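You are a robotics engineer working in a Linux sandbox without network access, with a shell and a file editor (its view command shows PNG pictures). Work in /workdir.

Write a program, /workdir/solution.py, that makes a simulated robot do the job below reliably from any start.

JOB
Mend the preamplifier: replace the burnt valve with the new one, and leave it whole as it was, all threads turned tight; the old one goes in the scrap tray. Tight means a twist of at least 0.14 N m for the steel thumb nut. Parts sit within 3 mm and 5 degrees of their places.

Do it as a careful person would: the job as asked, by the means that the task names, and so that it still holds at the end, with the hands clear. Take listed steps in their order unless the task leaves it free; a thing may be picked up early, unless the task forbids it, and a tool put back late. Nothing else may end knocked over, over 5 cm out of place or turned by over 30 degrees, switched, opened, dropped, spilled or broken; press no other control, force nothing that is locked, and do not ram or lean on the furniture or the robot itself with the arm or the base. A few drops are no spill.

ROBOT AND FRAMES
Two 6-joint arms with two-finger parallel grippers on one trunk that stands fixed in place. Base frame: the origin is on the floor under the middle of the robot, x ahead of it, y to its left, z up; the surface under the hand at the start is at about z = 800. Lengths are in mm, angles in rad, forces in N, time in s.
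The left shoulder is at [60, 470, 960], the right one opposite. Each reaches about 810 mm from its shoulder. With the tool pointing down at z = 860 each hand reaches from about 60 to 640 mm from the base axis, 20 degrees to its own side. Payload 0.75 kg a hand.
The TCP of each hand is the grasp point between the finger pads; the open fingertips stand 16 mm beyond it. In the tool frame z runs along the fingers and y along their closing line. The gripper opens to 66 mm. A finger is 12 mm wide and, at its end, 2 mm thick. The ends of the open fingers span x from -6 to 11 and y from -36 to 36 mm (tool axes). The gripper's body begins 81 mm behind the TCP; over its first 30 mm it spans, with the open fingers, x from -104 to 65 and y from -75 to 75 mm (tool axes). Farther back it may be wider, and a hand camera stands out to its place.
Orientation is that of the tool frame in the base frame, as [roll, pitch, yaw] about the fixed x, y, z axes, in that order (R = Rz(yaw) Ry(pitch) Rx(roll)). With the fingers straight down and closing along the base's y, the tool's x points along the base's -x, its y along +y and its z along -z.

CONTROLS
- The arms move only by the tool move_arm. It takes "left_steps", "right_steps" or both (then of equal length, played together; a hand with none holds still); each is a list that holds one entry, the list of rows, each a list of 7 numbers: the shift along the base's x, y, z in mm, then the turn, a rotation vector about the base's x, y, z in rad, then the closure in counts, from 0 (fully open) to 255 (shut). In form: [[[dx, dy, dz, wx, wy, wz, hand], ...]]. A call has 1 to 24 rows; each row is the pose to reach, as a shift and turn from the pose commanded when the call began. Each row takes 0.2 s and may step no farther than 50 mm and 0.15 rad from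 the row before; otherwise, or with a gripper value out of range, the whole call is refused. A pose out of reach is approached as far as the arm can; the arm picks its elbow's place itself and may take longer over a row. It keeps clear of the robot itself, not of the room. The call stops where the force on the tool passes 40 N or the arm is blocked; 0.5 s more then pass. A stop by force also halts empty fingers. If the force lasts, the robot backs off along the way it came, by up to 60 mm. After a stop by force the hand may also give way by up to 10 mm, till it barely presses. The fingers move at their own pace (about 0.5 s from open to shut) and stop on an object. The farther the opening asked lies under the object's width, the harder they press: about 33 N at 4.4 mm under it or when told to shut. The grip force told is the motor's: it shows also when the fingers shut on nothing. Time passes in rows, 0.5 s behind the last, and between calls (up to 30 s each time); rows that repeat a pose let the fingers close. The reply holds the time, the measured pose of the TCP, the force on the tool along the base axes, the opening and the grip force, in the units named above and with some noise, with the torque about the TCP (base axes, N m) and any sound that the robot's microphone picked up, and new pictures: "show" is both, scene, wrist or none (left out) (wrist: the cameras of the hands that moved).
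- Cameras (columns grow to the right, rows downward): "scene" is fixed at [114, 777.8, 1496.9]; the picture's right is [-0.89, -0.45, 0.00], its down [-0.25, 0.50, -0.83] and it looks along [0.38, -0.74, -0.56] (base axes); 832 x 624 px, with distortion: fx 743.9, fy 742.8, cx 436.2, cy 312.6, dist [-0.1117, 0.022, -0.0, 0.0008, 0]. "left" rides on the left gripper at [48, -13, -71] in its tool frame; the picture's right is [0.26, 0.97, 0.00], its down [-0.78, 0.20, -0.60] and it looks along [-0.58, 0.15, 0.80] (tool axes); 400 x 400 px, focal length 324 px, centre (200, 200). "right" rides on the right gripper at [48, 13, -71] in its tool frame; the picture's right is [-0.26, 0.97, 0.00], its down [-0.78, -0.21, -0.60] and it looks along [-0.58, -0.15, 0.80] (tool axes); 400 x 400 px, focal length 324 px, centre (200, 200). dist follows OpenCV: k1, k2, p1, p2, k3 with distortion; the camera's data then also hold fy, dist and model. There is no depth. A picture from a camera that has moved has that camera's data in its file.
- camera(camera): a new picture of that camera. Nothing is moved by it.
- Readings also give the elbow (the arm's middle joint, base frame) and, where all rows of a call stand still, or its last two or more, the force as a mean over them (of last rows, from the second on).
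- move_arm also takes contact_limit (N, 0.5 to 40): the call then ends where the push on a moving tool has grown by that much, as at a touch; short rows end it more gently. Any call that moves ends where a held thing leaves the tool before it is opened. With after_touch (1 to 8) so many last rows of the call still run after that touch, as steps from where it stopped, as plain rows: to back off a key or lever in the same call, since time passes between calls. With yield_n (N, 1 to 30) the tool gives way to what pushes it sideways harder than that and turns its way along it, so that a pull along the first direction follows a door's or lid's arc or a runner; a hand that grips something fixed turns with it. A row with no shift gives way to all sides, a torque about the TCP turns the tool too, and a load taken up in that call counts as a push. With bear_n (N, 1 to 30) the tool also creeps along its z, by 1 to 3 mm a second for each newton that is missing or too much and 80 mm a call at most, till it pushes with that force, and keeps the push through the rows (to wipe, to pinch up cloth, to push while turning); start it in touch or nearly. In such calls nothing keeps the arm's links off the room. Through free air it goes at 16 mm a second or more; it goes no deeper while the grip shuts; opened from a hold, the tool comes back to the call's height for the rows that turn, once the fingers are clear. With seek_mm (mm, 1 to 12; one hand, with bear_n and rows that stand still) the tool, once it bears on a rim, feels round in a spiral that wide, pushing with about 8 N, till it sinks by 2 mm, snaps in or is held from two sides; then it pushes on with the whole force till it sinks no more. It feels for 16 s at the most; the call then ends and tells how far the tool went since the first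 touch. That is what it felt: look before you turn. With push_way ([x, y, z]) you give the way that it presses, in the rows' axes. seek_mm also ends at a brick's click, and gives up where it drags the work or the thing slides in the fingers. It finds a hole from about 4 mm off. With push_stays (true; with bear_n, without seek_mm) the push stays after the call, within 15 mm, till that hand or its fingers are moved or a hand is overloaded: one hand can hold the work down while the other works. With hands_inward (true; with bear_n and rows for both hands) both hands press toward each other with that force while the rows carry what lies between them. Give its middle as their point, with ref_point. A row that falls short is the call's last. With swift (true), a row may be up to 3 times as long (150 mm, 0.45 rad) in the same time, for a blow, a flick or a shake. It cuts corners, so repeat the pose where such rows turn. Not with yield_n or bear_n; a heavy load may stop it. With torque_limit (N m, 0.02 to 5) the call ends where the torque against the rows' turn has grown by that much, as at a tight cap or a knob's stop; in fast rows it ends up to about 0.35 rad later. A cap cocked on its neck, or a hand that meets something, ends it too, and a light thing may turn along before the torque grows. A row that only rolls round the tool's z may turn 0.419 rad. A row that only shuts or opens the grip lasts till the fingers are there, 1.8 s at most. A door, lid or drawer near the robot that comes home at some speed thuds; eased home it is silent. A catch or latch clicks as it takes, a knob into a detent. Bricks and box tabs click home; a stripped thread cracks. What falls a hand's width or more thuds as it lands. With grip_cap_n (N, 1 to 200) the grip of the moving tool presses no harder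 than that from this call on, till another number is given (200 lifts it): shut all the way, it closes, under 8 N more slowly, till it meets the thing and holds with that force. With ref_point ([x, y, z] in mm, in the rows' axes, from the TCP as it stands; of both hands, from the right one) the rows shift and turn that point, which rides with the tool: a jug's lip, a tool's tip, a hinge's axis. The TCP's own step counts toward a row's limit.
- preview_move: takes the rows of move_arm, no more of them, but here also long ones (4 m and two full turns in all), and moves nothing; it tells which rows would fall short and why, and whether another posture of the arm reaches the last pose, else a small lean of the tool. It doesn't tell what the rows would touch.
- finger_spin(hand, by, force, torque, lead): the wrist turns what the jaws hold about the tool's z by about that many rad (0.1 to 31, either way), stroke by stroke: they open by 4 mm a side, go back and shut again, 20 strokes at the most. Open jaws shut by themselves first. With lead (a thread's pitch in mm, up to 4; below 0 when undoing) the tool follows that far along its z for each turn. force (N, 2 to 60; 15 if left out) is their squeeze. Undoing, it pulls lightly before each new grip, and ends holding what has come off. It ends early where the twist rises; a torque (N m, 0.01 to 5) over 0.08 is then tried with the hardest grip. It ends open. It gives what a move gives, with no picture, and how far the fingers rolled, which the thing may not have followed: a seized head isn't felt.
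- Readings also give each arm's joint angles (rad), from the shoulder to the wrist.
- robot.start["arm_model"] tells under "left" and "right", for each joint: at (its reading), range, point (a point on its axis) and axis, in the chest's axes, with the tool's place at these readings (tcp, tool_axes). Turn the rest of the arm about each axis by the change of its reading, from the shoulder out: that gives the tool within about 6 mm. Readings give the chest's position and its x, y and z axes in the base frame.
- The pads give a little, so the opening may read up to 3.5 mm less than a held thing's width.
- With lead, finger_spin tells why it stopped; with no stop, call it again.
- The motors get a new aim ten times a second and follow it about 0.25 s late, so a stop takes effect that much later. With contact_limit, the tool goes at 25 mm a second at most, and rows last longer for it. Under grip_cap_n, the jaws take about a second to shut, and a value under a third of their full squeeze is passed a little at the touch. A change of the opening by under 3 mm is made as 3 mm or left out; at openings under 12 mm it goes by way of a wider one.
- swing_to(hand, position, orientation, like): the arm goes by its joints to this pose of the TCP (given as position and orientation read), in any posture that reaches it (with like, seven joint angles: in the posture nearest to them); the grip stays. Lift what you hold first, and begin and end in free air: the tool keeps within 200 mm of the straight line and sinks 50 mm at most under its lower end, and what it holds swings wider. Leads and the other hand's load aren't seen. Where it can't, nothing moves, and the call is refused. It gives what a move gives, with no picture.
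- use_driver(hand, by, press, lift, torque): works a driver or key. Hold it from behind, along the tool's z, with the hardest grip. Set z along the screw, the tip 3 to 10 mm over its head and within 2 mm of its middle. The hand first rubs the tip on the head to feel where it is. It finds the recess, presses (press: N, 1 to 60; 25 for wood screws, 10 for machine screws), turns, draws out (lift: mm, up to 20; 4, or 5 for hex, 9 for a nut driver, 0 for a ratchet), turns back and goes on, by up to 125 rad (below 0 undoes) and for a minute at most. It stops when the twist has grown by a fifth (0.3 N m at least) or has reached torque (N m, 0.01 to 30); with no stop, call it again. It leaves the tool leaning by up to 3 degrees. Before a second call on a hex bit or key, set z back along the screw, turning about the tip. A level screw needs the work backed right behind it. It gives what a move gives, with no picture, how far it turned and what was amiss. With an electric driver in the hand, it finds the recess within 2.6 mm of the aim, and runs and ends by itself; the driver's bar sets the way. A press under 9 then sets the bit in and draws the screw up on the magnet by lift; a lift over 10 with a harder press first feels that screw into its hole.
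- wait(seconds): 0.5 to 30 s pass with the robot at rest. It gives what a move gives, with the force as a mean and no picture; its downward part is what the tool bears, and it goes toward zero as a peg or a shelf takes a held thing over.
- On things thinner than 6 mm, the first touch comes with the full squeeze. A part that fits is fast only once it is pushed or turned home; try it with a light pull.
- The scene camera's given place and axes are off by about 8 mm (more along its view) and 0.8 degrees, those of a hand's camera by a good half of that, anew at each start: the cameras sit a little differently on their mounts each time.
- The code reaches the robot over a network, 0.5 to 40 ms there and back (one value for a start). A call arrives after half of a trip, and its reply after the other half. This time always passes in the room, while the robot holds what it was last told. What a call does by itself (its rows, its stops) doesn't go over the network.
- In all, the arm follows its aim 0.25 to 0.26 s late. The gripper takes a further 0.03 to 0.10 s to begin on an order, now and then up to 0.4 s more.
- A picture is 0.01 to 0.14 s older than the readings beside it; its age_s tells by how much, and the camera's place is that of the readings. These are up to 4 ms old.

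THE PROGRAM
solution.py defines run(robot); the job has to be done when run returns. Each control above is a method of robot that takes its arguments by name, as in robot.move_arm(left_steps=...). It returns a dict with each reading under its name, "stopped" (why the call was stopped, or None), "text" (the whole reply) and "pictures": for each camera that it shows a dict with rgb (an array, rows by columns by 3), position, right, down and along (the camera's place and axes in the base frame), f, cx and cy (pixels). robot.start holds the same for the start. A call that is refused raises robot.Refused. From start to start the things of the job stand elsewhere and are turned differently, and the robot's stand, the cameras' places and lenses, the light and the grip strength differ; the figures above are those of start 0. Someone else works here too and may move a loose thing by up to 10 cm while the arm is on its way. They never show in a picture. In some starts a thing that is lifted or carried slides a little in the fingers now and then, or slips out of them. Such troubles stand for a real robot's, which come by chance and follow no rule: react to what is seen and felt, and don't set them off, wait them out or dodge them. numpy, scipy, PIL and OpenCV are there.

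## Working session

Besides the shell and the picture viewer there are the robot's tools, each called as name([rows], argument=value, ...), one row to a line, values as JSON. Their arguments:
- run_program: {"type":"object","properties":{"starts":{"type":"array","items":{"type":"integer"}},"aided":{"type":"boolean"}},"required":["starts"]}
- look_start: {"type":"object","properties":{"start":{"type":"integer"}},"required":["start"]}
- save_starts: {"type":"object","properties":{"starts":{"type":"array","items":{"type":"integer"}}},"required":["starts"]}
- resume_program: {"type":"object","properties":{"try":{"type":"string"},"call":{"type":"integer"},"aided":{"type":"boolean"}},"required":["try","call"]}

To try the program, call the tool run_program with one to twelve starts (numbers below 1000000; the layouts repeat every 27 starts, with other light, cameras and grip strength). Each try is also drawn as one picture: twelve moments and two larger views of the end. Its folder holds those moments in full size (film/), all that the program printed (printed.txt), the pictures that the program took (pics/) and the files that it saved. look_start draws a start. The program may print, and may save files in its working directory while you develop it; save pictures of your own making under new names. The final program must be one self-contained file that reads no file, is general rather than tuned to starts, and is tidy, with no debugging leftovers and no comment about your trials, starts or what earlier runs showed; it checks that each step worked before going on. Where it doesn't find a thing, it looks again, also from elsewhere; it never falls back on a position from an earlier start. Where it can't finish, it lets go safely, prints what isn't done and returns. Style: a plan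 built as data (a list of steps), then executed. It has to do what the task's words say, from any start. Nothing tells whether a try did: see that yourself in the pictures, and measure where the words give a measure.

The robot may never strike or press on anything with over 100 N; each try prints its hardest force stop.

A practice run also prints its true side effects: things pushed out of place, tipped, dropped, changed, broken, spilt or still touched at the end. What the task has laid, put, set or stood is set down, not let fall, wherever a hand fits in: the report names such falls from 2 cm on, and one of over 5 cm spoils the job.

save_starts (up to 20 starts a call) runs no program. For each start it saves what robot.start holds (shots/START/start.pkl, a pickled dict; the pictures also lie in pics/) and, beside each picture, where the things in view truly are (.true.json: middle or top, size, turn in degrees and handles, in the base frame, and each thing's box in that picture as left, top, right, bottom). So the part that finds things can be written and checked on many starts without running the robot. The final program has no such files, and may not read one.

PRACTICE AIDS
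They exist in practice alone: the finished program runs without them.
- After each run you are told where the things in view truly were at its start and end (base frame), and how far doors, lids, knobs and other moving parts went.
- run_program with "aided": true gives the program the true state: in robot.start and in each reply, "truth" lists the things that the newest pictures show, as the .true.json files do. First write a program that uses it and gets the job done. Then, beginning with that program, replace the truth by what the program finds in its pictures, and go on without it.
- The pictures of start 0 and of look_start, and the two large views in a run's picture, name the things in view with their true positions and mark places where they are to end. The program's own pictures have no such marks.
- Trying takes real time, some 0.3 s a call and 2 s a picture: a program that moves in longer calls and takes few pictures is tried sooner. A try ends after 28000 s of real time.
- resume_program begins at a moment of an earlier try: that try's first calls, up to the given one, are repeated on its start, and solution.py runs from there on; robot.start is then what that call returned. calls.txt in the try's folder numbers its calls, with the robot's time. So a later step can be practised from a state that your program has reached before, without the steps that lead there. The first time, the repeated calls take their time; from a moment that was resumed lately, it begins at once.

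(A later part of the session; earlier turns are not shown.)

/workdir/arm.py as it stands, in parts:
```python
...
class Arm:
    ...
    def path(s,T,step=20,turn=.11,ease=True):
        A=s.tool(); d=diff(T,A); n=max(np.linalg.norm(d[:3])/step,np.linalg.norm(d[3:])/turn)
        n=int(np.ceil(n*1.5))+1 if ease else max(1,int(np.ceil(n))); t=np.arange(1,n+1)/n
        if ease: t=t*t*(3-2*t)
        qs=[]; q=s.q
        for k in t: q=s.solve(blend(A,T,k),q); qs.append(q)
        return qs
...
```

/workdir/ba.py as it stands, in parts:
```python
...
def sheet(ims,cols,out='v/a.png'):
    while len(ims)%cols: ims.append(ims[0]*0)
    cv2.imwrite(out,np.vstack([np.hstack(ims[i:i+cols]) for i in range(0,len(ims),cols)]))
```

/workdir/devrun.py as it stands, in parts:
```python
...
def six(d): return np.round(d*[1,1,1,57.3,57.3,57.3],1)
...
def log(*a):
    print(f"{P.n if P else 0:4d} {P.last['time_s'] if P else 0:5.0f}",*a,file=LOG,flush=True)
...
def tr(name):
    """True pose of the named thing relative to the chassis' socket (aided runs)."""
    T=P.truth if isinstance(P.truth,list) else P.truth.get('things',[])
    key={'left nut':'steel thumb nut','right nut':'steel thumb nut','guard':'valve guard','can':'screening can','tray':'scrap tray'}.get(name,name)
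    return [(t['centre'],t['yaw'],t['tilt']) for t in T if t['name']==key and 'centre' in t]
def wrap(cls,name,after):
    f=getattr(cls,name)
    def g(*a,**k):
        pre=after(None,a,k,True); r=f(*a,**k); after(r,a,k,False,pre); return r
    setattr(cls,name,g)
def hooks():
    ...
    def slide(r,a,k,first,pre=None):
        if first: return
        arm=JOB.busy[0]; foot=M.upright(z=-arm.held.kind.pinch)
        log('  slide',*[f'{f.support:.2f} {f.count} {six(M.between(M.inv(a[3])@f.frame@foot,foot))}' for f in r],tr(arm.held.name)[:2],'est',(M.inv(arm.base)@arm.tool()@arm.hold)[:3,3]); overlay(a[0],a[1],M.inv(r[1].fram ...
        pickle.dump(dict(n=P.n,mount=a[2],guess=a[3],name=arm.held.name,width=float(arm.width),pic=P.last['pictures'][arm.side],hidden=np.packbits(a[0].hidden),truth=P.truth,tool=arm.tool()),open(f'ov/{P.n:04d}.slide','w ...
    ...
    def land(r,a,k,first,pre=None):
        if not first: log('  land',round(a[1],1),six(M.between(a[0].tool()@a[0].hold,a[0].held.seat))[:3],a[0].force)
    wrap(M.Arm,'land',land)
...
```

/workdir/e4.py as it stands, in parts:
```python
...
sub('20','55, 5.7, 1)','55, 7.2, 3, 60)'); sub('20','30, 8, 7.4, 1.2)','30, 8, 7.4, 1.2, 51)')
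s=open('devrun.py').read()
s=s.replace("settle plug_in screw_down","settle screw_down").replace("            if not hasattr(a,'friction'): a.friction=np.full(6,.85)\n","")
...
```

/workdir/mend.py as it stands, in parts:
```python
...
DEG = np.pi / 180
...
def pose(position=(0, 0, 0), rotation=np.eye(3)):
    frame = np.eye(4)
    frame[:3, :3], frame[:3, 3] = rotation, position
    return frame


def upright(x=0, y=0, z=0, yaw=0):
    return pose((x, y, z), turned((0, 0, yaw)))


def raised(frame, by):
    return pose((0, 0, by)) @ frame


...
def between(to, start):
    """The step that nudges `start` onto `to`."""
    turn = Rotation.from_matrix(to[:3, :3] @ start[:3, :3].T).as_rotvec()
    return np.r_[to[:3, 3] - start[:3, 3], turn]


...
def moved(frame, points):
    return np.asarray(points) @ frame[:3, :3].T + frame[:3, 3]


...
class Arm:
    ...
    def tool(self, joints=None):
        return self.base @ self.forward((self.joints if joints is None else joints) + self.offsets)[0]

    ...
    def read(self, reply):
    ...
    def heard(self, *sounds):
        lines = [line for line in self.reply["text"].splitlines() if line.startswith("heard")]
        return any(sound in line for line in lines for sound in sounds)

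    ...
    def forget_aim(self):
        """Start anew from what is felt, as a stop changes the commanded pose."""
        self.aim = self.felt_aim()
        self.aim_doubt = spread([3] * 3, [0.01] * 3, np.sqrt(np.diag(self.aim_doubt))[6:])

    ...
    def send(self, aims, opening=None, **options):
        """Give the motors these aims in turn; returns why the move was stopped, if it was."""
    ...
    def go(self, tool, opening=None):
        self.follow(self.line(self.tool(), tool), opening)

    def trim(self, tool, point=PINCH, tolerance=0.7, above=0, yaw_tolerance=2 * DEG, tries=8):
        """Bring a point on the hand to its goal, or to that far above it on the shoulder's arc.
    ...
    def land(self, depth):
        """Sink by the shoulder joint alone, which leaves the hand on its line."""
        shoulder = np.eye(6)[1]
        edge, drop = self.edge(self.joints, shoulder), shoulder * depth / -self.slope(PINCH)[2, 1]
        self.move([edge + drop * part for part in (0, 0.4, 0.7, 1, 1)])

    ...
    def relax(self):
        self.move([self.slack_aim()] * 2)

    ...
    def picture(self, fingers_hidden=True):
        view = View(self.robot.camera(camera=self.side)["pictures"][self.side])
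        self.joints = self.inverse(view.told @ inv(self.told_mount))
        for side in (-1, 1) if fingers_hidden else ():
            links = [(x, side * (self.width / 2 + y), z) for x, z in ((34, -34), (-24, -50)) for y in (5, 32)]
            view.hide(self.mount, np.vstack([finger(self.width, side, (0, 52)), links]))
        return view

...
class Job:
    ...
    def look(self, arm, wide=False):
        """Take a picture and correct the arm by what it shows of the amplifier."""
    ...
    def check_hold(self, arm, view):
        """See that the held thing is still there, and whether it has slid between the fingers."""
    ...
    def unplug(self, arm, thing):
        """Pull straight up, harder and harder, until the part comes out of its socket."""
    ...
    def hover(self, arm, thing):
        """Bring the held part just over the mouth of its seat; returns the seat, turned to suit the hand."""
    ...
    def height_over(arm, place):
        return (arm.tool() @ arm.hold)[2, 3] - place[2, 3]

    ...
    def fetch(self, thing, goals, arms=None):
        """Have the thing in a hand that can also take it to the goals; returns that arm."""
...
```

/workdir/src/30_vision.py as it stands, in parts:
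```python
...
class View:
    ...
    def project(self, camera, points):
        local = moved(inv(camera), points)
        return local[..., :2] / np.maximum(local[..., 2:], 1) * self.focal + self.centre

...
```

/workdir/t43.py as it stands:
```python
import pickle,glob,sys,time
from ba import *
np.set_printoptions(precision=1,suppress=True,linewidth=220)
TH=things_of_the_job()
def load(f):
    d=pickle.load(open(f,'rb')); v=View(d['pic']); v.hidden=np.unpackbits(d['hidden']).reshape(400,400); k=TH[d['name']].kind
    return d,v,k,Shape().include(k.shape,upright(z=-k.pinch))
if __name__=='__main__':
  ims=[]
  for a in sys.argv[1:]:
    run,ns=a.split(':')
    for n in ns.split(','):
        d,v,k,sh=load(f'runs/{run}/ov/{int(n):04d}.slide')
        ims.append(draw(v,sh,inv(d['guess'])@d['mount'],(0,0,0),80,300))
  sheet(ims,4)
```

```bash
cd /workdir; awk '/STEP 6/,0' runs/030_start19/trace.txt | cut -c1-215 | head -42; echo; grep -A9 -m1 MISHAP runs/030_start19/trace.txt | cut -c1-215
```

```text
 268   444 STEP 6 put_on new valve
 272   456   thing 0.71 94 [ 5.2 -2.6 -0.1 -0.   0.  -0. ]
 274   457   thing 0.71 96 [-0.1  0.1  0.2 -0.   0.  -0. ]
 276   460   trim [ 0.9  1.1 -3.7  0.4 -0.   0. ] -> [-0.3  0.4  0.8  0.   0.1 -0.1] 2 True
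 281   466   trim [-0.5  1.4 -1.3  0.2  0.3 -0.1] -> [ 0.2 -0.1  0.8 -0.1  0.1  0.1] 4 True
 282   467   take new valve left pinch [ -74.4 -213.   844.9] yaw -60 tilt 0 [  5.  -10.    1.6] 30.0 [([310.0, -45.0, 846.0], 90.0, 0)]
 283   468   shut new valve left pinch [ -74.5 -213.   845. ] yaw -60 tilt 0 [ 1.3 -2.4  1.5] 19.1 
 284   469   lift new valve left pinch [ -74.8 -212.8  863.3] yaw -60 tilt 0 [ 1.  -1.1 -7.2] 19.1 
 287   476   sight left 0.81 137 [ 0.2  0.8  0.2 -0.  -0.  -0.1] at [  2.2   0.5 947.1]
 287   476   slide 0.72 71 [0.  0.1 0.1 0.  0.  0. ] 0.74 67 [ 0.1  0.1  0.5  0.1 -0.7 -0. ] [([389.0, 168.0, 937.0], 92.0, 1)] est [384.3 169.6 915.8]
 289   477   sight left 0.82 105 [-0.   0.   0.1 -0.  -0.   0. ] at [  2.   -0.6 918.7]
 289   477   slide 0.69 71 [-0.   0.1 -0.1 -0.  -0.   0. ] 0.74 69 [ 0.   0.1 -0.2 -0.  -0.   0. ] [([389.0, 167.0, 908.0], 92.0, 0)] est [384.3 168.7 887.4]
 290   479   hover new valve left pinch [  0.   -0.7 900.1] yaw -60 tilt 0 [1.4 0.2 3.7] 19.1 
 292   481   trim [-0.2 -0.   5.8  0.1 -0.1 -0. ] -> [ 0.4 -0.7  3.8  0.1 -0.1 -0. ] 2 True
 293   483   land 5.8 [-0.3  0.   9.1] [-1.   1.7  7.8]
 294   484   pull -9 [ -0.   -0.6 895.4] [ 4.9 -4.3 11.9] 19.1 lifting -9.7
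 296   486   trim [ 0.2  0.2  8.  -0.1  0.2  0.5] -> [ 0.8 -0.8  3.6 -0.1  0.2  0.4] 1 True
 297   487   land 5.6 [ 0.4 -0.6  8.9] [-2.1  1.8  8.8]
 298   488   pull -9 [  0.8  -1.2 895.3] [ 3.6 -3.8 11.8] 19.1 lifting -10.0
 301   492   trim [ 0.9 -1.3  6.  -0.  -0.   0.2] -> [ 0.7 -0.8  3.6 -0.2 -0.1  0.3] 2 True
 302   493   land 5.6 [ 0.3 -0.7  8.6] [-7.2  6.   6.3]
 303   494   pull -9 [  0.7  -1.2 894.9] [ 4.1 -2.9 13.5] 19.1 lifting -11.7
 310   502   trim [ 0.1  0.2  7.9 -0.  -0.1 -0.2] -> [ 0.3 -1.2  3.8 -0.   0.2  0.1] 6 False
 311   504   land 5.8 [ 0.6 -1.3  8.8] [-3.5  4.   8.4]
 312   505   pull -9 [  0.9  -1.7 894. ] [-2.1  1.   7.4] 19.1 lifting -8.0
 317   510   trim [-0.4 -1.2  6.9  0.  -0.1  0. ] -> [-0.  -0.3  3.5  0.1  0.2  0.7] 4 True
 318   512   land 5.5 [ 0.2 -0.9  9.2] [-1.5  1.4  5.7]
 319   513   pull -9 [  0.8  -1.3 895.1] [-0.7  0.1  9. ] 19.1 lifting -9.1
 325   519   trim [2.5 3.9 5.4 0.3 0.3 0.1] -> [ 0.4 -0.7  3.6  0.   0.1 -0.5] 5 True
 326   521   land 5.6 [-0.  -0.1  8.7] [-2.5  3.   7.7]
 327   522   pull -9 [  0.5  -0.5 894.8] [ 5.  -5.9 13.2] 19.1 lifting -10.6
 332   527   trim [-2.5  2.1  4.7  0.3  0.1  0.1] -> [ 0.4 -0.2  4.2  0.4  0.1  0. ] 4 True
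 333   529   land 6.2 [ 0.3 -0.7  8.6] [-2.7  2.9  8.6]
 334   530   pull -9 [  0.9  -1.1 894.4] [ 1.1 -1.1 12.5] 19.1 lifting -11.9
 337   533   trim [ 0.7 -2.   5.3  0.1  0.1  0.2] -> [ 0.3 -1.   4.   0.2  0.2  0.7] 2 True
 338   535   land 6.0 [ 0.1 -0.4  8.6] [-3.1  2.   6.4]
 339   536   pull -9 [  0.8  -1.1 894.5] [-2.9  2.1  8.8] 19.1 lifting -9.9
 344   541   trim [-0.2  3.   6.3  0.   0.2  0.2] -> [ 1.1 -0.5  4.2 -0.1 -0.1 -0.1] 4 True
 345   543   land 6.2 [ 0.7 -1.   8.9] [ 0.9 -0.8  7.1]
 346   544   pull -9 [  0.9  -1.6 894.3] [ 7.4 -5.6 14. ] 19.1 lifting -10.9
 349   547   trim [-2.3 -0.9  7.6  0.1  0.1 -0.1] -> [ 0.8 -0.9  4.7 -0.1 -0.2  0.3] 2 True
 350   548   land 6.7 [ 2.3 -0.3  9.7] [-6.4  5.5  7.5]

 402   608 MISHAP the new valve does not go onto its seat
 406   614   sight left 0.77 245 [-0.1  0.3 -0.9  0.1  0.1 -0.1] at [ -23.3   85.2 1067.2]
 408   618   sight left 0.79 142 [ 0.4 -0.3  0.5 -0.1 -0.1  0. ] at [  1.6  -1.1 948.6]
 408   618   slide 0.38 71 [-0.   0.   0.1  0.   0.1  0. ] 0.62 69 [-1.9 -0.1  1.4  0.   4.2 -0. ] [([389.0, 166.0, 939.0], 93.0, 5)] est [383.4 168.3 917.8]
 410   619   sight left 0.79 110 [-0.2  0.1 -0.  -0.   0.   0. ] at [  0.7  -0.6 919.4]
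 410   619   slide 0.66 71 [-0.1 -0.  -0.  -0.   0.1  0. ] 0.67 69 [-0.4 -0.  -0.2 -0.   1.1 -0. ] [([388.0, 166.0, 910.0], 92.0, 1)] est [382.9 168.4 889.7]
 411   621   hover new valve left pinch [  0.1  -0.1 898.9] yaw -60 tilt 4 [ 1.2 -0.8  4.7] 19.1 
 412   622   trim [-0.4  0.8  5.8  0.2  0.2 -0.2] -> [ 0.5 -0.7  4.6 -0.1 -0.1 -0.2] 1 True
 413   624   land 6.6 [ 1.2 -1.  10.1] [-6.4  6.   8.3]
 414   624   pull -9 [  2.   -1.9 895.7] [ 4.5 -2.7 16.1] 19.1 lifting -13.7
```

```bash
cd /workdir; awk '/STEP 6/,0' runs/030_start13/trace.txt | cut -c1-215 | head -24; echo; grep -A16 "MISHAP the new valve" runs/030_start13/trace.txt | cut -c1-215; grep -B22 -A16 "MISHAP the guard" runs/030_start13/trace.txt | cut -c1-215
```

```text
 318   499 STEP 6 put_on new valve
 322   511   thing 0.64 104 [ 9.2 -0.   0.4  0.  -0.   0. ]
 324   513   thing 0.64 106 [-0.2  0.4  0.4  0.  -0.  -0. ]
 326   515   trim [-2.2 -1.4 -0.9 -2.4 -1.5  0.1] -> [-1.1  1.9 -4.6 -1.5 -0.7 -0. ] 2 False
 335   526   trim [ 2.1 -1.8  6.  -0.9 -0.4  0. ] -> [-0.6  0.6  1.6  0.2  0.1 -0.7] 8 False
 336   527   take new valve left pinch [ -74.5 -209.1  844.5] yaw -61 tilt 10 [  9.4 -13.9   1.8] 30.0 [([410.0, -45.0, 846.0], 90.0, 0)]
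 337   528   shut new valve left pinch [ -73.5 -207.8  844.8] yaw -61 tilt 10 [-9.8 14.4  0.1] 19.2 
 338   529   lift new valve left pinch [ -75.2 -205.7  862.1] yaw -61 tilt 10 [ 7.1 -9.1 -4. ] 19.1 
 341   535   sight left 0.93 101 [ 0.6  0.9 -0.1  0.   0.   0.5] at [  1.    1.3 947.9]
 341   535   slide 0.25 70 [ 0.1 -0.   0.   0.  -0.   0. ] 0.31 70 [ 1.   0.   0.2 -0.1 -2.3 -0. ] [([486.0, 166.0, 940.0], 63.0, 4)] est [488.8 167.4 916.8]
 343   537   sight left 0.55 87 [ 0.2 -0.1 -0.2 -0.  -0.  -0. ] at [ -1.1  -1.1 916.5]
 343   537   slide 0.27 72 [ 0.  0.  0. -0. -0. -0.] 0.33 71 [ 2.3  0.  -1.3 -0.  -4.  -0. ] [([484.0, 163.0, 908.0], 62.0, 4)] est [486.3 164.5 885.6]
 344   539   hover new valve left pinch [  1.5   1.4 898.6] yaw -90 tilt 9 [-0.8  0.5  3.1] 19.1 
 348   543   trim [ 0.  -0.3  5.2  0.2  0.5 -0.3] -> [ 0.2 -0.1  3.3  0.1  0.2 -0.1] 4 True
 349   545   land 5.3 [0.1 0.2 8. ] [-2.7  1.7  6. ]
 350   546   pull -9 [  1.6   1.9 894. ] [-0.9 -0.7 10.9] 19.0 lifting -10.7
 352   548   trim [-1.4  0.7  6.4  0.1  0.2  0. ] -> [ 0.9 -0.5  3.7 -0.2 -0.3  0.1] 1 True
 353   550   land 5.7 [ 0.5 -0.1  7.9] [-3.5  3.7  5.9]
 354   550   pull -9 [  2.    1.8 893.8] [ 7.6 -4.5 14.5] 19.0 lifting -11.7
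 357   554   trim [-0.7  0.5  4.4  0.2  0.1  0.1] -> [ 1.  -0.5  3.8 -0.  -0.3  0.2] 2 True
 358   556   land 5.8 [0.5 0.1 7.8] [-13.    8.1   2.7]
 359   556   pull -9 [  1.9   2.  893.8] [-7.5  4.9 10.3] 19.0 lifting -12.4
 365   563   trim [-1.6  2.2  6.3  0.2  0.2  0. ] -> [ 0.8 -0.3  3.3 -0.2 -0.   0.7] 5 True
 366   565   land 5.3 [ 0.8 -1.   7.7] [-9.9  6.8  1.7]

 465   679 MISHAP the new valve does not go onto its seat
 469   686   sight left 0.93 241 [-0.7 -1.7 -1.   0.   0.2 -0.3] at [ -26.9   81.5 1065.8]
 471   691   sight left 0.79 102 [ 0.5  1.1 -0.1  0.  -0.  -0. ] at [  0.7   1.4 947.2]
 471   691   slide 0.21 72 [ 0.  -0.   0.1  0.   0.  -0. ] 0.22 70 [ 1.6 -0.  -1.3  0.  -3.3  0. ] [([487.0, 166.0, 941.0], 63.0, 2)] est [488.6 168.2 916.6]
 473   693   sight left 0.73 96 [ 0.7  0.4  0.5 -0.1 -0.1 -0. ] at [  1.5  -0.1 922.9]
 473   693   slide 0.25 72 [-0.1  0.  -0.   0.   0.  -0. ] 0.30 72 [ 2.8 -0.1 -4.4  0.  -5.3  0. ] [([487.0, 164.0, 915.0], 63.0, 3)] est [489.2 166.1 892.7]
 474   694   hover new valve left pinch [  3.5   2.6 901.4] yaw -90 tilt 10 [ 1.3 -0.7  5. ] 19.0 
 476   696   trim [ 2.3  0.8  7.9 -0.  -0.3 -0.3] -> [ 0.3 -0.7  4.1  0.2  0.2 -0.6] 2 True
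 477   698   land 6.1 [ 0.6 -0.8  7.9] [-10.6   6.5   2.6]
 478   699   pull -9 [  2.2   0.7 893.9] [ 1.5 -1.1 14.5] 19.0 lifting -13.6
 482   703   trim [ 1.2  0.2  4.9 -0.  -0.2  0. ] -> [ 0.  -0.3  3.4 -0.2  0.2  0.4] 3 True
 483   705   land 5.4 [ 0.5 -0.8  8. ] [-3.4  2.8  5.7]
 484   706   pull -9 [  1.9   1.1 894. ] [ 3.3 -1.1 15.1] 19.0 lifting -13.7
 488   710   trim [ 1.1 -0.5  6.4  0.1 -0.4 -0. ] -> [ 0.6 -0.9  4.6 -0.  -0.2 -0. ] 3 True
 489   712   land 6.6 [-0.3 -0.4  7.7] [-10.8   6.8   4.6]
 490   713   pull -9 [  1.1   1.4 893.7] [ 1.2 -0.5 13. ] 19.0 lifting -12.3
 492   715   trim [-0.3  1.8  6.4  0.  -0.   0.2] -> [ 0.6 -0.3  4.1  0.1  0.   0.1] 1 True
 660   915   release can left pinch [  0.7   1.3 941.8] yaw -60 tilt 1 [ 1.5 -1.9 -6.6] 44.0 
 660   915 STEP 8 put_on guard
 663   922   sight left 0.85 260 [-0.1  0.6 -1.  -0.   0.2  0.1] at [ 20.2 242.9 888.8]
 663   922   thing 0.89 200 [-1.7 -0.  -0.1 -0.  -0.1  0.1]
 665   923   sight left 0.91 118 [-0.1 -0.3 -0.   0.   0.  -0. ] at [ 19.1 244.5 855.2]
 665   923   thing 0.93 208 [-0.1  0.2 -0.2 -0.  -0.2 -0. ]
 667   926   trim [-0.9 -2.1  1.2 -0.  -0.3 -0.3] -> [-0.9  0.4 -1.7  0.1 -0.2  0.1] 2 True
 671   930   trim [ 1.1 -0.7  3.7 -0.1 -0.3 -0. ] -> [-0.5 -0.2  0.   0.   0.3  0. ] 3 True
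 672   931   take guard left pinch [ 19.7 249.1 826.1] yaw -90 tilt 0 [-5.7  0.5 -1.3] 66.0 [([508.0, 414.0, 823.0], -91.0, 0)]
 673   933   shut guard left pinch [ 19.7 249.1 826.1] yaw -90 tilt 0 [-2.1  0.1  0.2] 51.1 
 674   934   lift guard left pinch [ 18.9 248.8 849.6] yaw -90 tilt 1 [ 0.7 -0.3 -7.9] 51.1 
 676   940   slide 0.63 198 [-0.3 -0.1 -0.5  0.1  0.1  0. ] 0.93 197 [-1.2 -0.1 -0.5  0.1 -0.2 -0. ] [([484.0, 166.0, 991.0], -91.0, 0)] est [487.4 166.4 983.3]
 678   942   slide 0.95 197 [-0.  -0.  -0.   0.1 -0.   0. ] 0.95 197 [-0.  -0.  -0.   0.1 -0.   0. ] [([486.0, 165.0, 966.0], -90.0, 1)] est [489.8 167.2 958.1]
 679   944   hover guard left pinch [  1.3  -2.  955. ] yaw -90 tilt 0 [-0.9  1.   2.4] 51.1 
 681   946   trim [ 1.1 -0.6  4.6 -0.2  0.2  0.1] -> [-0.   0.4  3.1 -0.1  0.2  0.1] 2 True
 682   948   land 5.1 [-0.8  1.5  9.6] [-13.5   9.9  -2.6]
 683   949   pull -9 [ -0.5   0.4 942.3] [ 4.4 -3.2 10.1] 51.1 lifting -8.2
 683   949   enter guard left pinch [ -0.5   0.4 942.3] yaw -89 tilt 2 [ 4.4 -3.2 10.1] 51.1 
 684   950   pull -9 [ -0.1   0.4 942.4] [-3.4  2.1 12.6] 51.1 lifting -14.2
 685   951   pull -9 [ -0.1   0.4 942.4] [-1.9  2.4 12. ] 51.1 lifting -13.2
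 686   952   pull -9 [ -0.2   0.3 942.4] [-1.5  1.2 12. ] 51.1 lifting -12.9
 687   953   pull -9 [ -0.3   0.3 942.4] [-5.6  4.   9.5] 51.1 lifting -12.2
 687   953 MISHAP the guard catches on the way down
 691   960   sight left 0.99 55 [-0.2 -1.9  0.1 -0.1  0.  -0. ] at [ -25.1   80.9 1066.9]
 693   964   slide 0.28 195 [ 0.3  0.3  0.  -0.   0.2  0.1] 0.96 196 [-0.6  0.   0.2 -0.   3.4  0. ] [([483.0, 165.0, 991.0], -91.0, 4)] est [485.9 167.1 982.1]
 695   966   slide 0.94 196 [ 0. -0.  0. -0.  0.  0.] 0.94 196 [-0.  -0.   0.1 -0.   0.   0. ] [([486.0, 164.0, 967.0], -90.0, 0)] est [489.  165.6 958.5]
 696   969   hover guard left pinch [  1.6  -0.2 958.3] yaw -90 tilt 3 [ 19.4 -13.9   2.2] 51.1 
 698   971   trim [ 1.6  1.   8.1 -0.1 -0.3  0.1] -> [ 0.3 -0.1  3.9 -0.1 -0.2 -0.2] 2 True
 699   972   land 5.9 [-0.2  0.1  9.6] [-2.1  1.9  1.9]
 700   973   pull -9 [ -0.   -0.6 937. ] [-9.3  5.2 -0.6] 51.1 lifting -3.2
 700   973   enter guard left pinch [ -0.   -0.6 937. ] yaw -90 tilt 3 [-9.3  5.2 -0.6] 51.1 
 700   973   settle guard left pinch [ -0.   -0.6 937. ] yaw -90 tilt 3 [-9.3  5.2 -0.6] 51.1 
 703   976   release guard left pinch [ -3.4   0.8 960. ] yaw -90 tilt 3 [ 2.2 -0.9 -6.4] 66.0 
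 703   976 STEP 9 put_on left nut
 706   985   thing 0.0 0 [ 0. -0.  0. -0.  0.  0.]
 706   985 MISHAP the left nut is not where it was
 711   992   sight left 0.84 665 [ 0.8 -0.5  1.3  0.   0.2  0.3] at [ -33.1   -6.6 1058.7]
 711   992 MISHAP the left nut is nowhere to be seen
```

```bash
cd /workdir; python3 - <<'E'
s=open('devrun.py').read()
s=s.replace("if not first: log('  land',round(a[1],1),six(M.between(a[0].tool()@a[0].hold,a[0].held.seat))[:3],a[0].force)","if not first: log('  land',round(a[1],1),six(M.between(a[0].tool()@a[0].hold,a[0].held.seat))[:3] if a[0].held else '',a[0].force)")
s=s.replace("""tr(arm.held.name)[:2],'est',(M.inv(arm.base)@arm.tool()@arm.hold)[:3,3])""","""'err',held_error(arm))""")
s=s.replace("def wrap(",'''def held_error(arm):
    """True middle of the held thing less its estimate, in the amplifier's frame; and its true tilt."""
    T=tr(arm.held.name); C=tr('tall valve')
    if not T: return None
    if len(C)==2: ORIGIN[:]=[M.upright(*np.mean([c[0][:2] for c in C],0),0,np.radians(C[0][1]+90))]
    if not ORIGIN: return None
    k=arm.held.kind; est=M.moved(arm.tool()@arm.hold,(0,0,{14:7,17:8,60:30,53:26.5}[k.height]))
    t=min(T,key=lambda t:M.norm(M.moved(M.inv(ORIGIN[0]),t[0])-est)); return M.moved(M.inv(ORIGIN[0]),t[0])-est,t[2]
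ORIGIN=[]
def wrap(''',1)
open('devrun.py','w').write(s)
E
cat > solution.py <<'E'
import sys; sys.path.insert(0,'/workdir')
from mend import *
import devrun,pickle
def script(job):
    v=job.things['new valve']; a=job.fetch(v,[v.seat]); seat=job.hover(a,v)
    for x,y in ((0,0),(2,0),(0,2),(-2,0),(0,-2),(2,2),(-2,2),(2,-2)):
        mouth=pose((x,y,7.4))@seat
        a.trim(mouth@inv(a.hold),a.hold,.8,4,3*DEG,4)
        a.land(job.height_over(a,mouth)-1); p0=(a.tool()@a.hold)[:3,3]-(0,0,862)
        a.send([a.aim]*2,bear_n=8,seek_mm=4); a.forget_aim()
        p1=(a.tool()@a.hold)[:3,3]-(0,0,862); txt=a.reply['text']; f=a.force; snap=a.heard('snap')
        a.picture(); t=devrun.tr('new valve')[0]
        print(p0,p1,f,t,[l[:90] for l in txt.split('\n') if not l.startswith(('left','right','chest'))])
        a.relax()
        if snap: job.unplug(a,v)
        a.go(raised(seat,24)@inv(a.hold)); job.check_hold(a,job.look(a)); a.go(raised(seat,14)@inv(a.hold))
def run(robot):
    devrun.run(robot,resume=('030_start13',6) if robot.start['time_s']>470 else ('030_start19',6),script=script)
E
echo
```

```text
(no output)
```

resume_program(try="030_start13", call=318, aided=true)

```text
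start 13: the program ran to its end; ended at 747 s after 110 calls; force stops 0; side effects: new valve is still touched; new valve does not stay where it was left; picture: runs/031_start13/film.png
truly, at the start (base frame, mm): valve guard middle [490.0, 165.0, 933.0], turned -90.0 degrees; tall valve middle [490.0, 215.0, 898.0], turned -90.0 degrees; tall valve middle [490.0, 115.0, 898.0], turned -90.0 degrees; new valve middle [410.0, -45.0, 846.0], turned 90.0 degrees; screening can middle [490.0, 165.0, 891.0], turned -90.0 degrees; steel thumb nut middle [490.0, 255.0, 949.0], turned -90.0 degrees; steel thumb nut middle [490.0, 75.0, 949.0], turned -90.0 degrees; scrap tray top [504.0, -68.0, 819.0], turned 81.0 degrees; preamplifier chassis middle [514.0, 165.0, 884.0], turned -90.0 degrees; repair board middle [480.0, 195.0, 813.0], turned -90.0 degrees; scrap tray middle [504.0, -68.0, 828.0], turned 81.0 degrees; preamplifier leaflet middle [739.0, 309.0, 933.0], turned -90.0 degrees
truly, at the end (base frame, mm): valve guard middle [508.0, 414.0, 823.0], turned -91.0 degrees; tall valve middle [486.0, 215.0, 898.0], turned -91.0 degrees; tall valve middle [485.0, 115.0, 898.0], turned -91.0 degrees; new valve middle [490.0, 163.0, 916.0], turned 65.0 degrees; screening can middle [386.0, 476.0, 845.0], turned -32.0 degrees; steel thumb nut middle [388.0, 353.0, 822.0], turned 38.0 degrees; steel thumb nut middle [387.0, 415.0, 822.0], turned 42.0 degrees; burnt valve middle [500.0, -66.0, 829.0], turned -148.0 degrees; preamplifier chassis middle [510.0, 165.0, 884.0], turned -91.0 degrees; repair board middle [480.0, 195.0, 813.0], turned -90.0 degrees; scrap tray middle [504.0, -68.0, 828.0], turned 81.0 degrees; preamplifier leaflet middle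 [739.0, 309.0, 933.0], turned -90.0 degrees; map sheet middle [450.0, -530.0, 800.0], its own corners [[555.0, -381.0, 800.0], [345.0, -381.0, 800.0], [345.0, -678.0, 800.0], [555.0, -678.0, 800.0]], 100% lying open
[ 1.2 -0.7  8.5] [-0.1 -6.   6.8] [-2.5  4.9  9.3] ([485.0, 157.0, 896.0], 62.0, 1) ['time_s: 558.7', 'the left tool went since the first touch: [-3.6, -4.1, -0.4]']
[ 2.9 -0.9  9.6] [ 3.6 -7.6  6.5] [-9.6  7.9 10.8] ([488.0, 156.0, 896.0], 62.0, 0) ['time_s: 583.9', 'the left tool went since the first touch: [-2.7, -4.4, -0.2]']
[-1.1  2.4  7.7] [ 0.4 -0.6  2.5] [13.7 -6.2 11.4] ([485.0, 163.0, 892.0], 63.0, 6) ['time_s: 610.2', 'the left tool went since the first touch: [-1.3, -1.6, -4.9]']
[-3.4  0.4  6.5] [ 0.7 -1.7  1.4] [-12.4   5.9  15.8] ([485.0, 161.0, 891.0], 62.0, 8) ['time_s: 637.4', 'the left tool went since the first touch: [2.2, -1.0, -4.8]']
[ 0.7 -2.   9.2] [ 0.5 -0.3  1.7] [-9.7  8.1  9.8] ([485.0, 163.0, 892.0], 63.0, 4) ['time_s: 662.4', 'the left tool went since the first touch: [-3.0, 3.9, -4.7]']
[1.7 2.2 7.7] [ 0.4 -0.1  0.5] [-4.8  0.  11.6] ([485.0, 163.0, 892.0], 63.0, 4) ['time_s: 688.4', 'the left tool went since the first touch: [-4.4, -0.3, -4.6]']
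[-2.1  2.1  5.9] [ 0.6 -1.  -2. ] [ 6.2 -3.2  3.6] ([486.0, 161.0, 889.0], 64.0, 9) ['time_s: 711.7', 'the left tool went since the first touch: [2.1, -2.9, -6.5]', 'heard: snap', 'stopped in row 2 (left hand): it sank and bears again, or is held from two sides; the comm']
[ 2.8 -0.6  8.1] [ 2.3 -4.1  1.4] [-22.8  10.5  12.6] ([488.0, 158.0, 894.0], 64.0, 18) ['time_s: 743.3', 'the left tool went since the first touch: [-1.5, -2.6, -3.0]']
DONE
calls 428 time 747.4 real 451
```

resume_program(try="030_start19", call=268, aided=true)

```text
start 19: the program ran to its end; ended at 676 s after 103 calls; force stops 0; side effects: new valve is still touched; picture: runs/032_start19/film.png
truly, at the start (base frame, mm): valve guard middle [390.0, 165.0, 933.0], turned -90.0 degrees; tall valve middle [390.0, 215.0, 898.0], turned -90.0 degrees; tall valve middle [390.0, 115.0, 898.0], turned -90.0 degrees; new valve middle [310.0, -45.0, 846.0], turned 90.0 degrees; screening can middle [390.0, 165.0, 891.0], turned -90.0 degrees; steel thumb nut middle [390.0, 255.0, 949.0], turned -90.0 degrees; steel thumb nut middle [390.0, 75.0, 949.0], turned -90.0 degrees; burnt valve middle [390.0, 165.0, 889.0], turned -90.0 degrees; scrap tray top [440.0, -55.0, 819.0], turned 90.0 degrees; preamplifier chassis middle [414.0, 165.0, 884.0], turned -90.0 degrees; repair board middle [380.0, 195.0, 813.0], turned -90.0 degrees; scrap tray middle [440.0, -55.0, 828.0], turned 90.0 degrees; preamplifier leaflet middle [630.0, 330.0, 933.0], turned -90.0 degrees
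truly, at the end (base frame, mm): valve guard middle [409.0, 417.0, 823.0], turned -92.0 degrees; tall valve middle [388.0, 216.0, 898.0], turned -91.0 degrees; tall valve middle [387.0, 116.0, 898.0], turned -91.0 degrees; new valve middle [391.0, 164.0, 900.0], turned 79.0 degrees; screening can middle [290.0, 478.0, 845.0], turned -32.0 degrees; steel thumb nut middle [289.0, 355.0, 822.0], turned -23.0 degrees; steel thumb nut middle [288.0, 421.0, 822.0], turned -16.0 degrees; burnt valve middle [437.0, -61.0, 829.0], turned -32.0 degrees; preamplifier chassis middle [412.0, 166.0, 884.0], turned -91.0 degrees; repair board middle [380.0, 195.0, 813.0], turned -90.0 degrees; scrap tray middle [440.0, -55.0, 828.0], turned 90.0 degrees; preamplifier leaflet middle [630.0, 330.0, 933.0], turned -90.0 degrees; map sheet middle [350.0, -530.0, 800.0], its own corners [[455.0, -381.0, 800.0], [245.0, -381.0, 800.0], [245.0, -678.0, 800.0], [455.0, -678.0, 800.0]], 100% lying open; box tag middle [600.0, -410.0, 800.0], turned -86.0 degrees; box tag middle [600.0, -485.0, 800.0], turned -95.0 degrees; magnifying glass middle [585.0, -615.0, 809.0], turned 177.0 degrees
[ 0.8 -0.6  9.9] [ 0.8 -2.   5.2] [ 5.6 -2.7 12.3] ([389.0, 164.0, 892.0], 93.0, 5) ['time_s: 498.8', 'the left tool went since the first touch: [-0.4, -1.2, -4.5]']
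[ 2.5 -0.9 10.7] [-0.1 -0.2  6.8] [ 13.3 -12.2   8.7] ([388.0, 165.0, 892.0], 92.0, 2) ['time_s: 524.5', 'the left tool went since the first touch: [-4.1, 2.1, -4.0]']
[-0.4 -0.2  9.3] [-0.3 -0.5  3.2] [-1.9 -0.2  1.5] ([389.0, 165.0, 889.0], 93.0, 5) ['time_s: 547.9', 'the left tool went since the first touch: [0.4, -0.3, -5.7]', 'heard: snap', 'stopped in row 2 (left hand): it sank and bears again, or is held from two sides; the comm']
[-1.2 -1.8  9.9] [ 3.4 -5.5  5.3] [-10.3  12.6  10.9] ([392.0, 160.0, 892.0], 92.0, 18) ['time_s: 579.0', 'the left tool went since the first touch: [4.5, -4.1, -4.5]']
[ 0.3 -2.9  7.9] [ 3.4 -6.8  4.8] [-10.6  10.2  10.4] ([392.0, 158.0, 892.0], 89.0, 32) ['time_s: 603.6', 'the left tool went since the first touch: [2.4, -3.1, -2.5]']
[2.1 2.2 7.7] [-3.2  4.3  2.1] [-0.6  0.5  0.2] ([385.0, 169.0, 889.0], 88.0, 40) ['time_s: 621.5', 'the left tool went since the first touch: [-5.8, 2.4, -5.7]', 'stopped in row 2 (left hand): it sank and bears again, or is held from two sides; the comm']
[-1.3  1.4  7.4] [11.1 11.5 -3.9] [ 2.1 -0.4  1. ] ([400.0, 176.0, 883.0], 82.0, 48) ['time_s: 644.6', 'the left tool went since the first touch: [11.3, 8.3, -7.1]', 'stopped in row 2 (left hand): it sank and bears again, or is held from two sides; the comm']
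[ 2.3 -2.3  7. ] [-9.   2.7 -3. ] [ 3.6 -1.3  2.5] ([379.0, 168.0, 885.0], 81.0, 53) ['time_s: 671.7', 'the left tool went since the first touch: [-12.4, 6.5, -7.3]']
DONE
calls 371 time 675.5 real 435
```

```bash
cd /workdir; python3 - <<'E'
import json
d=json.load(open([f for f in __import__('glob').glob('shots/19/**/*.true.json',recursive=True)][0]))
T=d if isinstance(d,list) else d['things']
for t in T:
    if any(k in t['name'] for k in('valve','can','nut')): print({k:v for k,v in t.items() if k!='box'})
E
cat > t46.py <<'E'
from t43 import *
ims=[]
for a in sys.argv[1:]:
    run,n=a.split(':'); d,v,k,sh=load(f'runs/{run}/ov/{int(n):04d}.slide')
    im=(255*(d['pic']['rgb'][...,::-1]/255.)**.7).astype(np.uint8); q=v.project(inv(d['guess'])@d['mount'],np.zeros(3)).astype(int)
    im=cv2.resize(im[q[1]-80:q[1]+130,q[0]-70:q[0]+60],None,fx=2.4,fy=2.4,interpolation=cv2.INTER_LANCZOS4); ims.append(im)
sheet(ims,4)
E
grep -h slide runs/030_start6/trace.txt runs/030_start24/trace.txt | cut -c1-130; python3 t46.py 030_start19:287 030_start13:341 029_start6:333 029_start24:339
```

```text
{'name': 'valve guard', 'centre': [390.0, 165.0, 933.0], 'size': [210.0, 52.0, 17.0], 'yaw': -90.0, 'tilt': 0, 'foot_top_z': [925.0, 942.0]}
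{'name': 'tall valve', 'centre': [390.0, 215.0, 898.0], 'size': [22.0, 22.0, 71.0], 'yaw': -90.0, 'tilt': 0, 'foot_top_z': [862.0, 933.0]}
{'name': 'tall valve', 'centre': [390.0, 115.0, 898.0], 'size': [22.0, 22.0, 71.0], 'yaw': -90.0, 'tilt': 0, 'foot_top_z': [862.0, 933.0]}
{'name': 'new valve', 'centre': [310.0, -45.0, 846.0], 'size': [20.0, 20.0, 53.0], 'yaw': 90.0, 'tilt': 0, 'foot_top_z': [820.0, 873.0]}
{'name': 'screening can', 'centre': [390.0, 165.0, 891.0], 'size': [28.0, 28.0, 60.0], 'yaw': -90.0, 'tilt': 0, 'foot_top_z': [861.0, 921.0]}
{'name': 'steel thumb nut', 'centre': [390.0, 255.0, 949.0], 'size': [22.0, 22.0, 14.0], 'yaw': -90.0, 'tilt': 0, 'foot_top_z': [942.0, 956.0]}
{'name': 'steel thumb nut', 'centre': [390.0, 75.0, 949.0], 'size': [22.0, 22.0, 14.0], 'yaw': -90.0, 'tilt': 0, 'foot_top_z': [942.0, 956.0]}
{'name': 'burnt valve', 'centre': [390.0, 165.0, 889.0], 'size': [20.0, 20.0, 53.0], 'yaw': -90.0, 'tilt': 0, 'foot_top_z': [862.0, 915.0]}
  97   181   slide 0.76 50 [-0.1  0.   0.   0.  -0.  -0. ] 0.90 49 [-0.4 -0.1  0.9  0.  -0.7  0. ] [([282.0, 257.0, 838.0], -73.0,
 185   326   slide 0.56 49 [-0.1 -0.  -0.  -0.  -0.1  0. ] 0.61 49 [-0.1  0.   0.3 -0.  -1.1 -0. ] [([281.0, 256.0, 822.0], -74.0,
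 208   362   slide 0.84 200 [ 0.6 -0.1 -0.  -0.2 -0.2  0.1] 0.93 200 [ 1.3 -0.  -0.6 -0.2 -0.4 -0.1] [([395.0, 318.0, 840.0], -88.
 227   389   slide 0.37 79 [ 0.1  0.1  0.2 -0.  -0.  -0. ] 0.57 79 [ 0.6  0.4  0.8  0.1 -0.3 -0. ] [([281.0, 314.0, 861.0], -73.0,
 254   423   slide 0.27 45 [0.  0.1 0.1 0.  0.  0. ] 0.55 44 [-0.9  0.3  1.7  0.1  0.9  0. ] [([292.0, -46.0, 858.0], -103.0, 3)] 
 301   490   slide 0.43 77 [-0.3  0.2 -0.3 -0.   0.   0. ] 0.49 79 [-1.1  0.2 -0.5 -0.   2.3  0. ] [([386.0, 69.0, 942.0], 106.0, 
 303   492   slide 0.26 77 [-0.2  0.  -0.2 -0.   0.   0. ] 0.45 79 [ 0.3  0.1 -1.2 -0.1 -0.6 -0. ] [([388.0, 68.0, 909.0], 106.0, 
 334   536   slide 0.29 78 [ 0.3 -0.2  0.1 -0.2 -0.1 -0. ] 0.65 78 [ 0.8 -0.2  0.9 -0.  -0.2 -0. ] [([387.0, 67.0, 990.0], -89.0, 
 336   538   slide 0.57 78 [-0.1  0.  -0.   0.1  0.1 -0. ] 0.60 78 [-0.3  0.   0.4  0.   0.1 -0. ] [([387.0, 68.0, 960.0], -89.0, 
 362   574   slide 0.97 199 [ 0.3 -0.  -0.2  0.  -0.1  0.1] 0.97 198 [ 0.1  0.2  0.1 -0.  -0.  -0.1] [([386.0, 68.0, 990.0], -88.0
 364   576   slide 0.96 199 [ 0.1 -0.  -0.1  0.  -0.   0. ] 0.96 199 [ 0.1 -0.  -0.1  0.  -0.   0. ] [([387.0, 68.0, 961.0], -88.0
 103   185   slide 0.15 53 [0.1 0.1 0.1 0.  0.  0. ] 0.73 50 [ 0.5 -0.1  1.7  0.  -0.6  0. ] [([392.0, 403.0, 838.0], 37.0, 1), ([
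 171   305   slide 0.08 61 [ 0. -0.  0.  0.  0.  0.] 0.91 53 [ 0.5  0.   5.3 -0.  -0.3 -0. ] [([391.0, 404.0, 822.0], 37.0, 0), ([
 192   336   slide 0.18 195 [ 0.2  0.1  0.2  0.1 -0.2  0.1] 0.91 194 [-1.6  0.1 -2.2  0.1 -0.3 -0. ] [([512.0, 463.0, 837.0], -91.
 217   371   slide 0.18 79 [-0.1  0.1 -0.1  0.  -0.  -0. ] 0.68 80 [-3.3  0.4 -0.   0.1  3.4  0. ] [([390.0, 523.0, 859.0], -17.0,
 245   408   slide 0.37 45 [-0.2  0.2 -0.2  0.  -0.  -0. ] 0.63 47 [-1.6  0.1 -0.   0.   1.4  0. ] [([384.0, 106.0, 855.0], -91.0,
 294   484   slide 0.38 74 [-0.1  0.  -0.2  0.  -0.1 -0. ] 0.31 74 [ 2.6  0.  -2.6 -0.  -5.  -0. ] [([490.0, 216.0, 940.0], 91.0, 
 296   486   slide 0.39 73 [-0.2 -0.1 -0.3 -0.  -0.   0. ] 0.35 74 [ 1.4  0.2 -2.4 -0.  -3.9 -0. ] [([487.0, 216.0, 911.0], 90.0, 
 326   528   slide 0.25 77 [-0.3  0.1 -0.   0.1  0.2 -0. ] 0.63 82 [-0.2  0.5 -2.5  0.2 -0.2 -0. ] [([488.0, 217.0, 992.0], -94.0,
 328   530   slide 0.78 82 [-0.1  0.2  0.   0.1  0.1  0. ] 0.78 82 [-0.2  0.1  0.1  0.1  0.2  0. ] [([486.0, 216.0, 956.0], -94.0,
```

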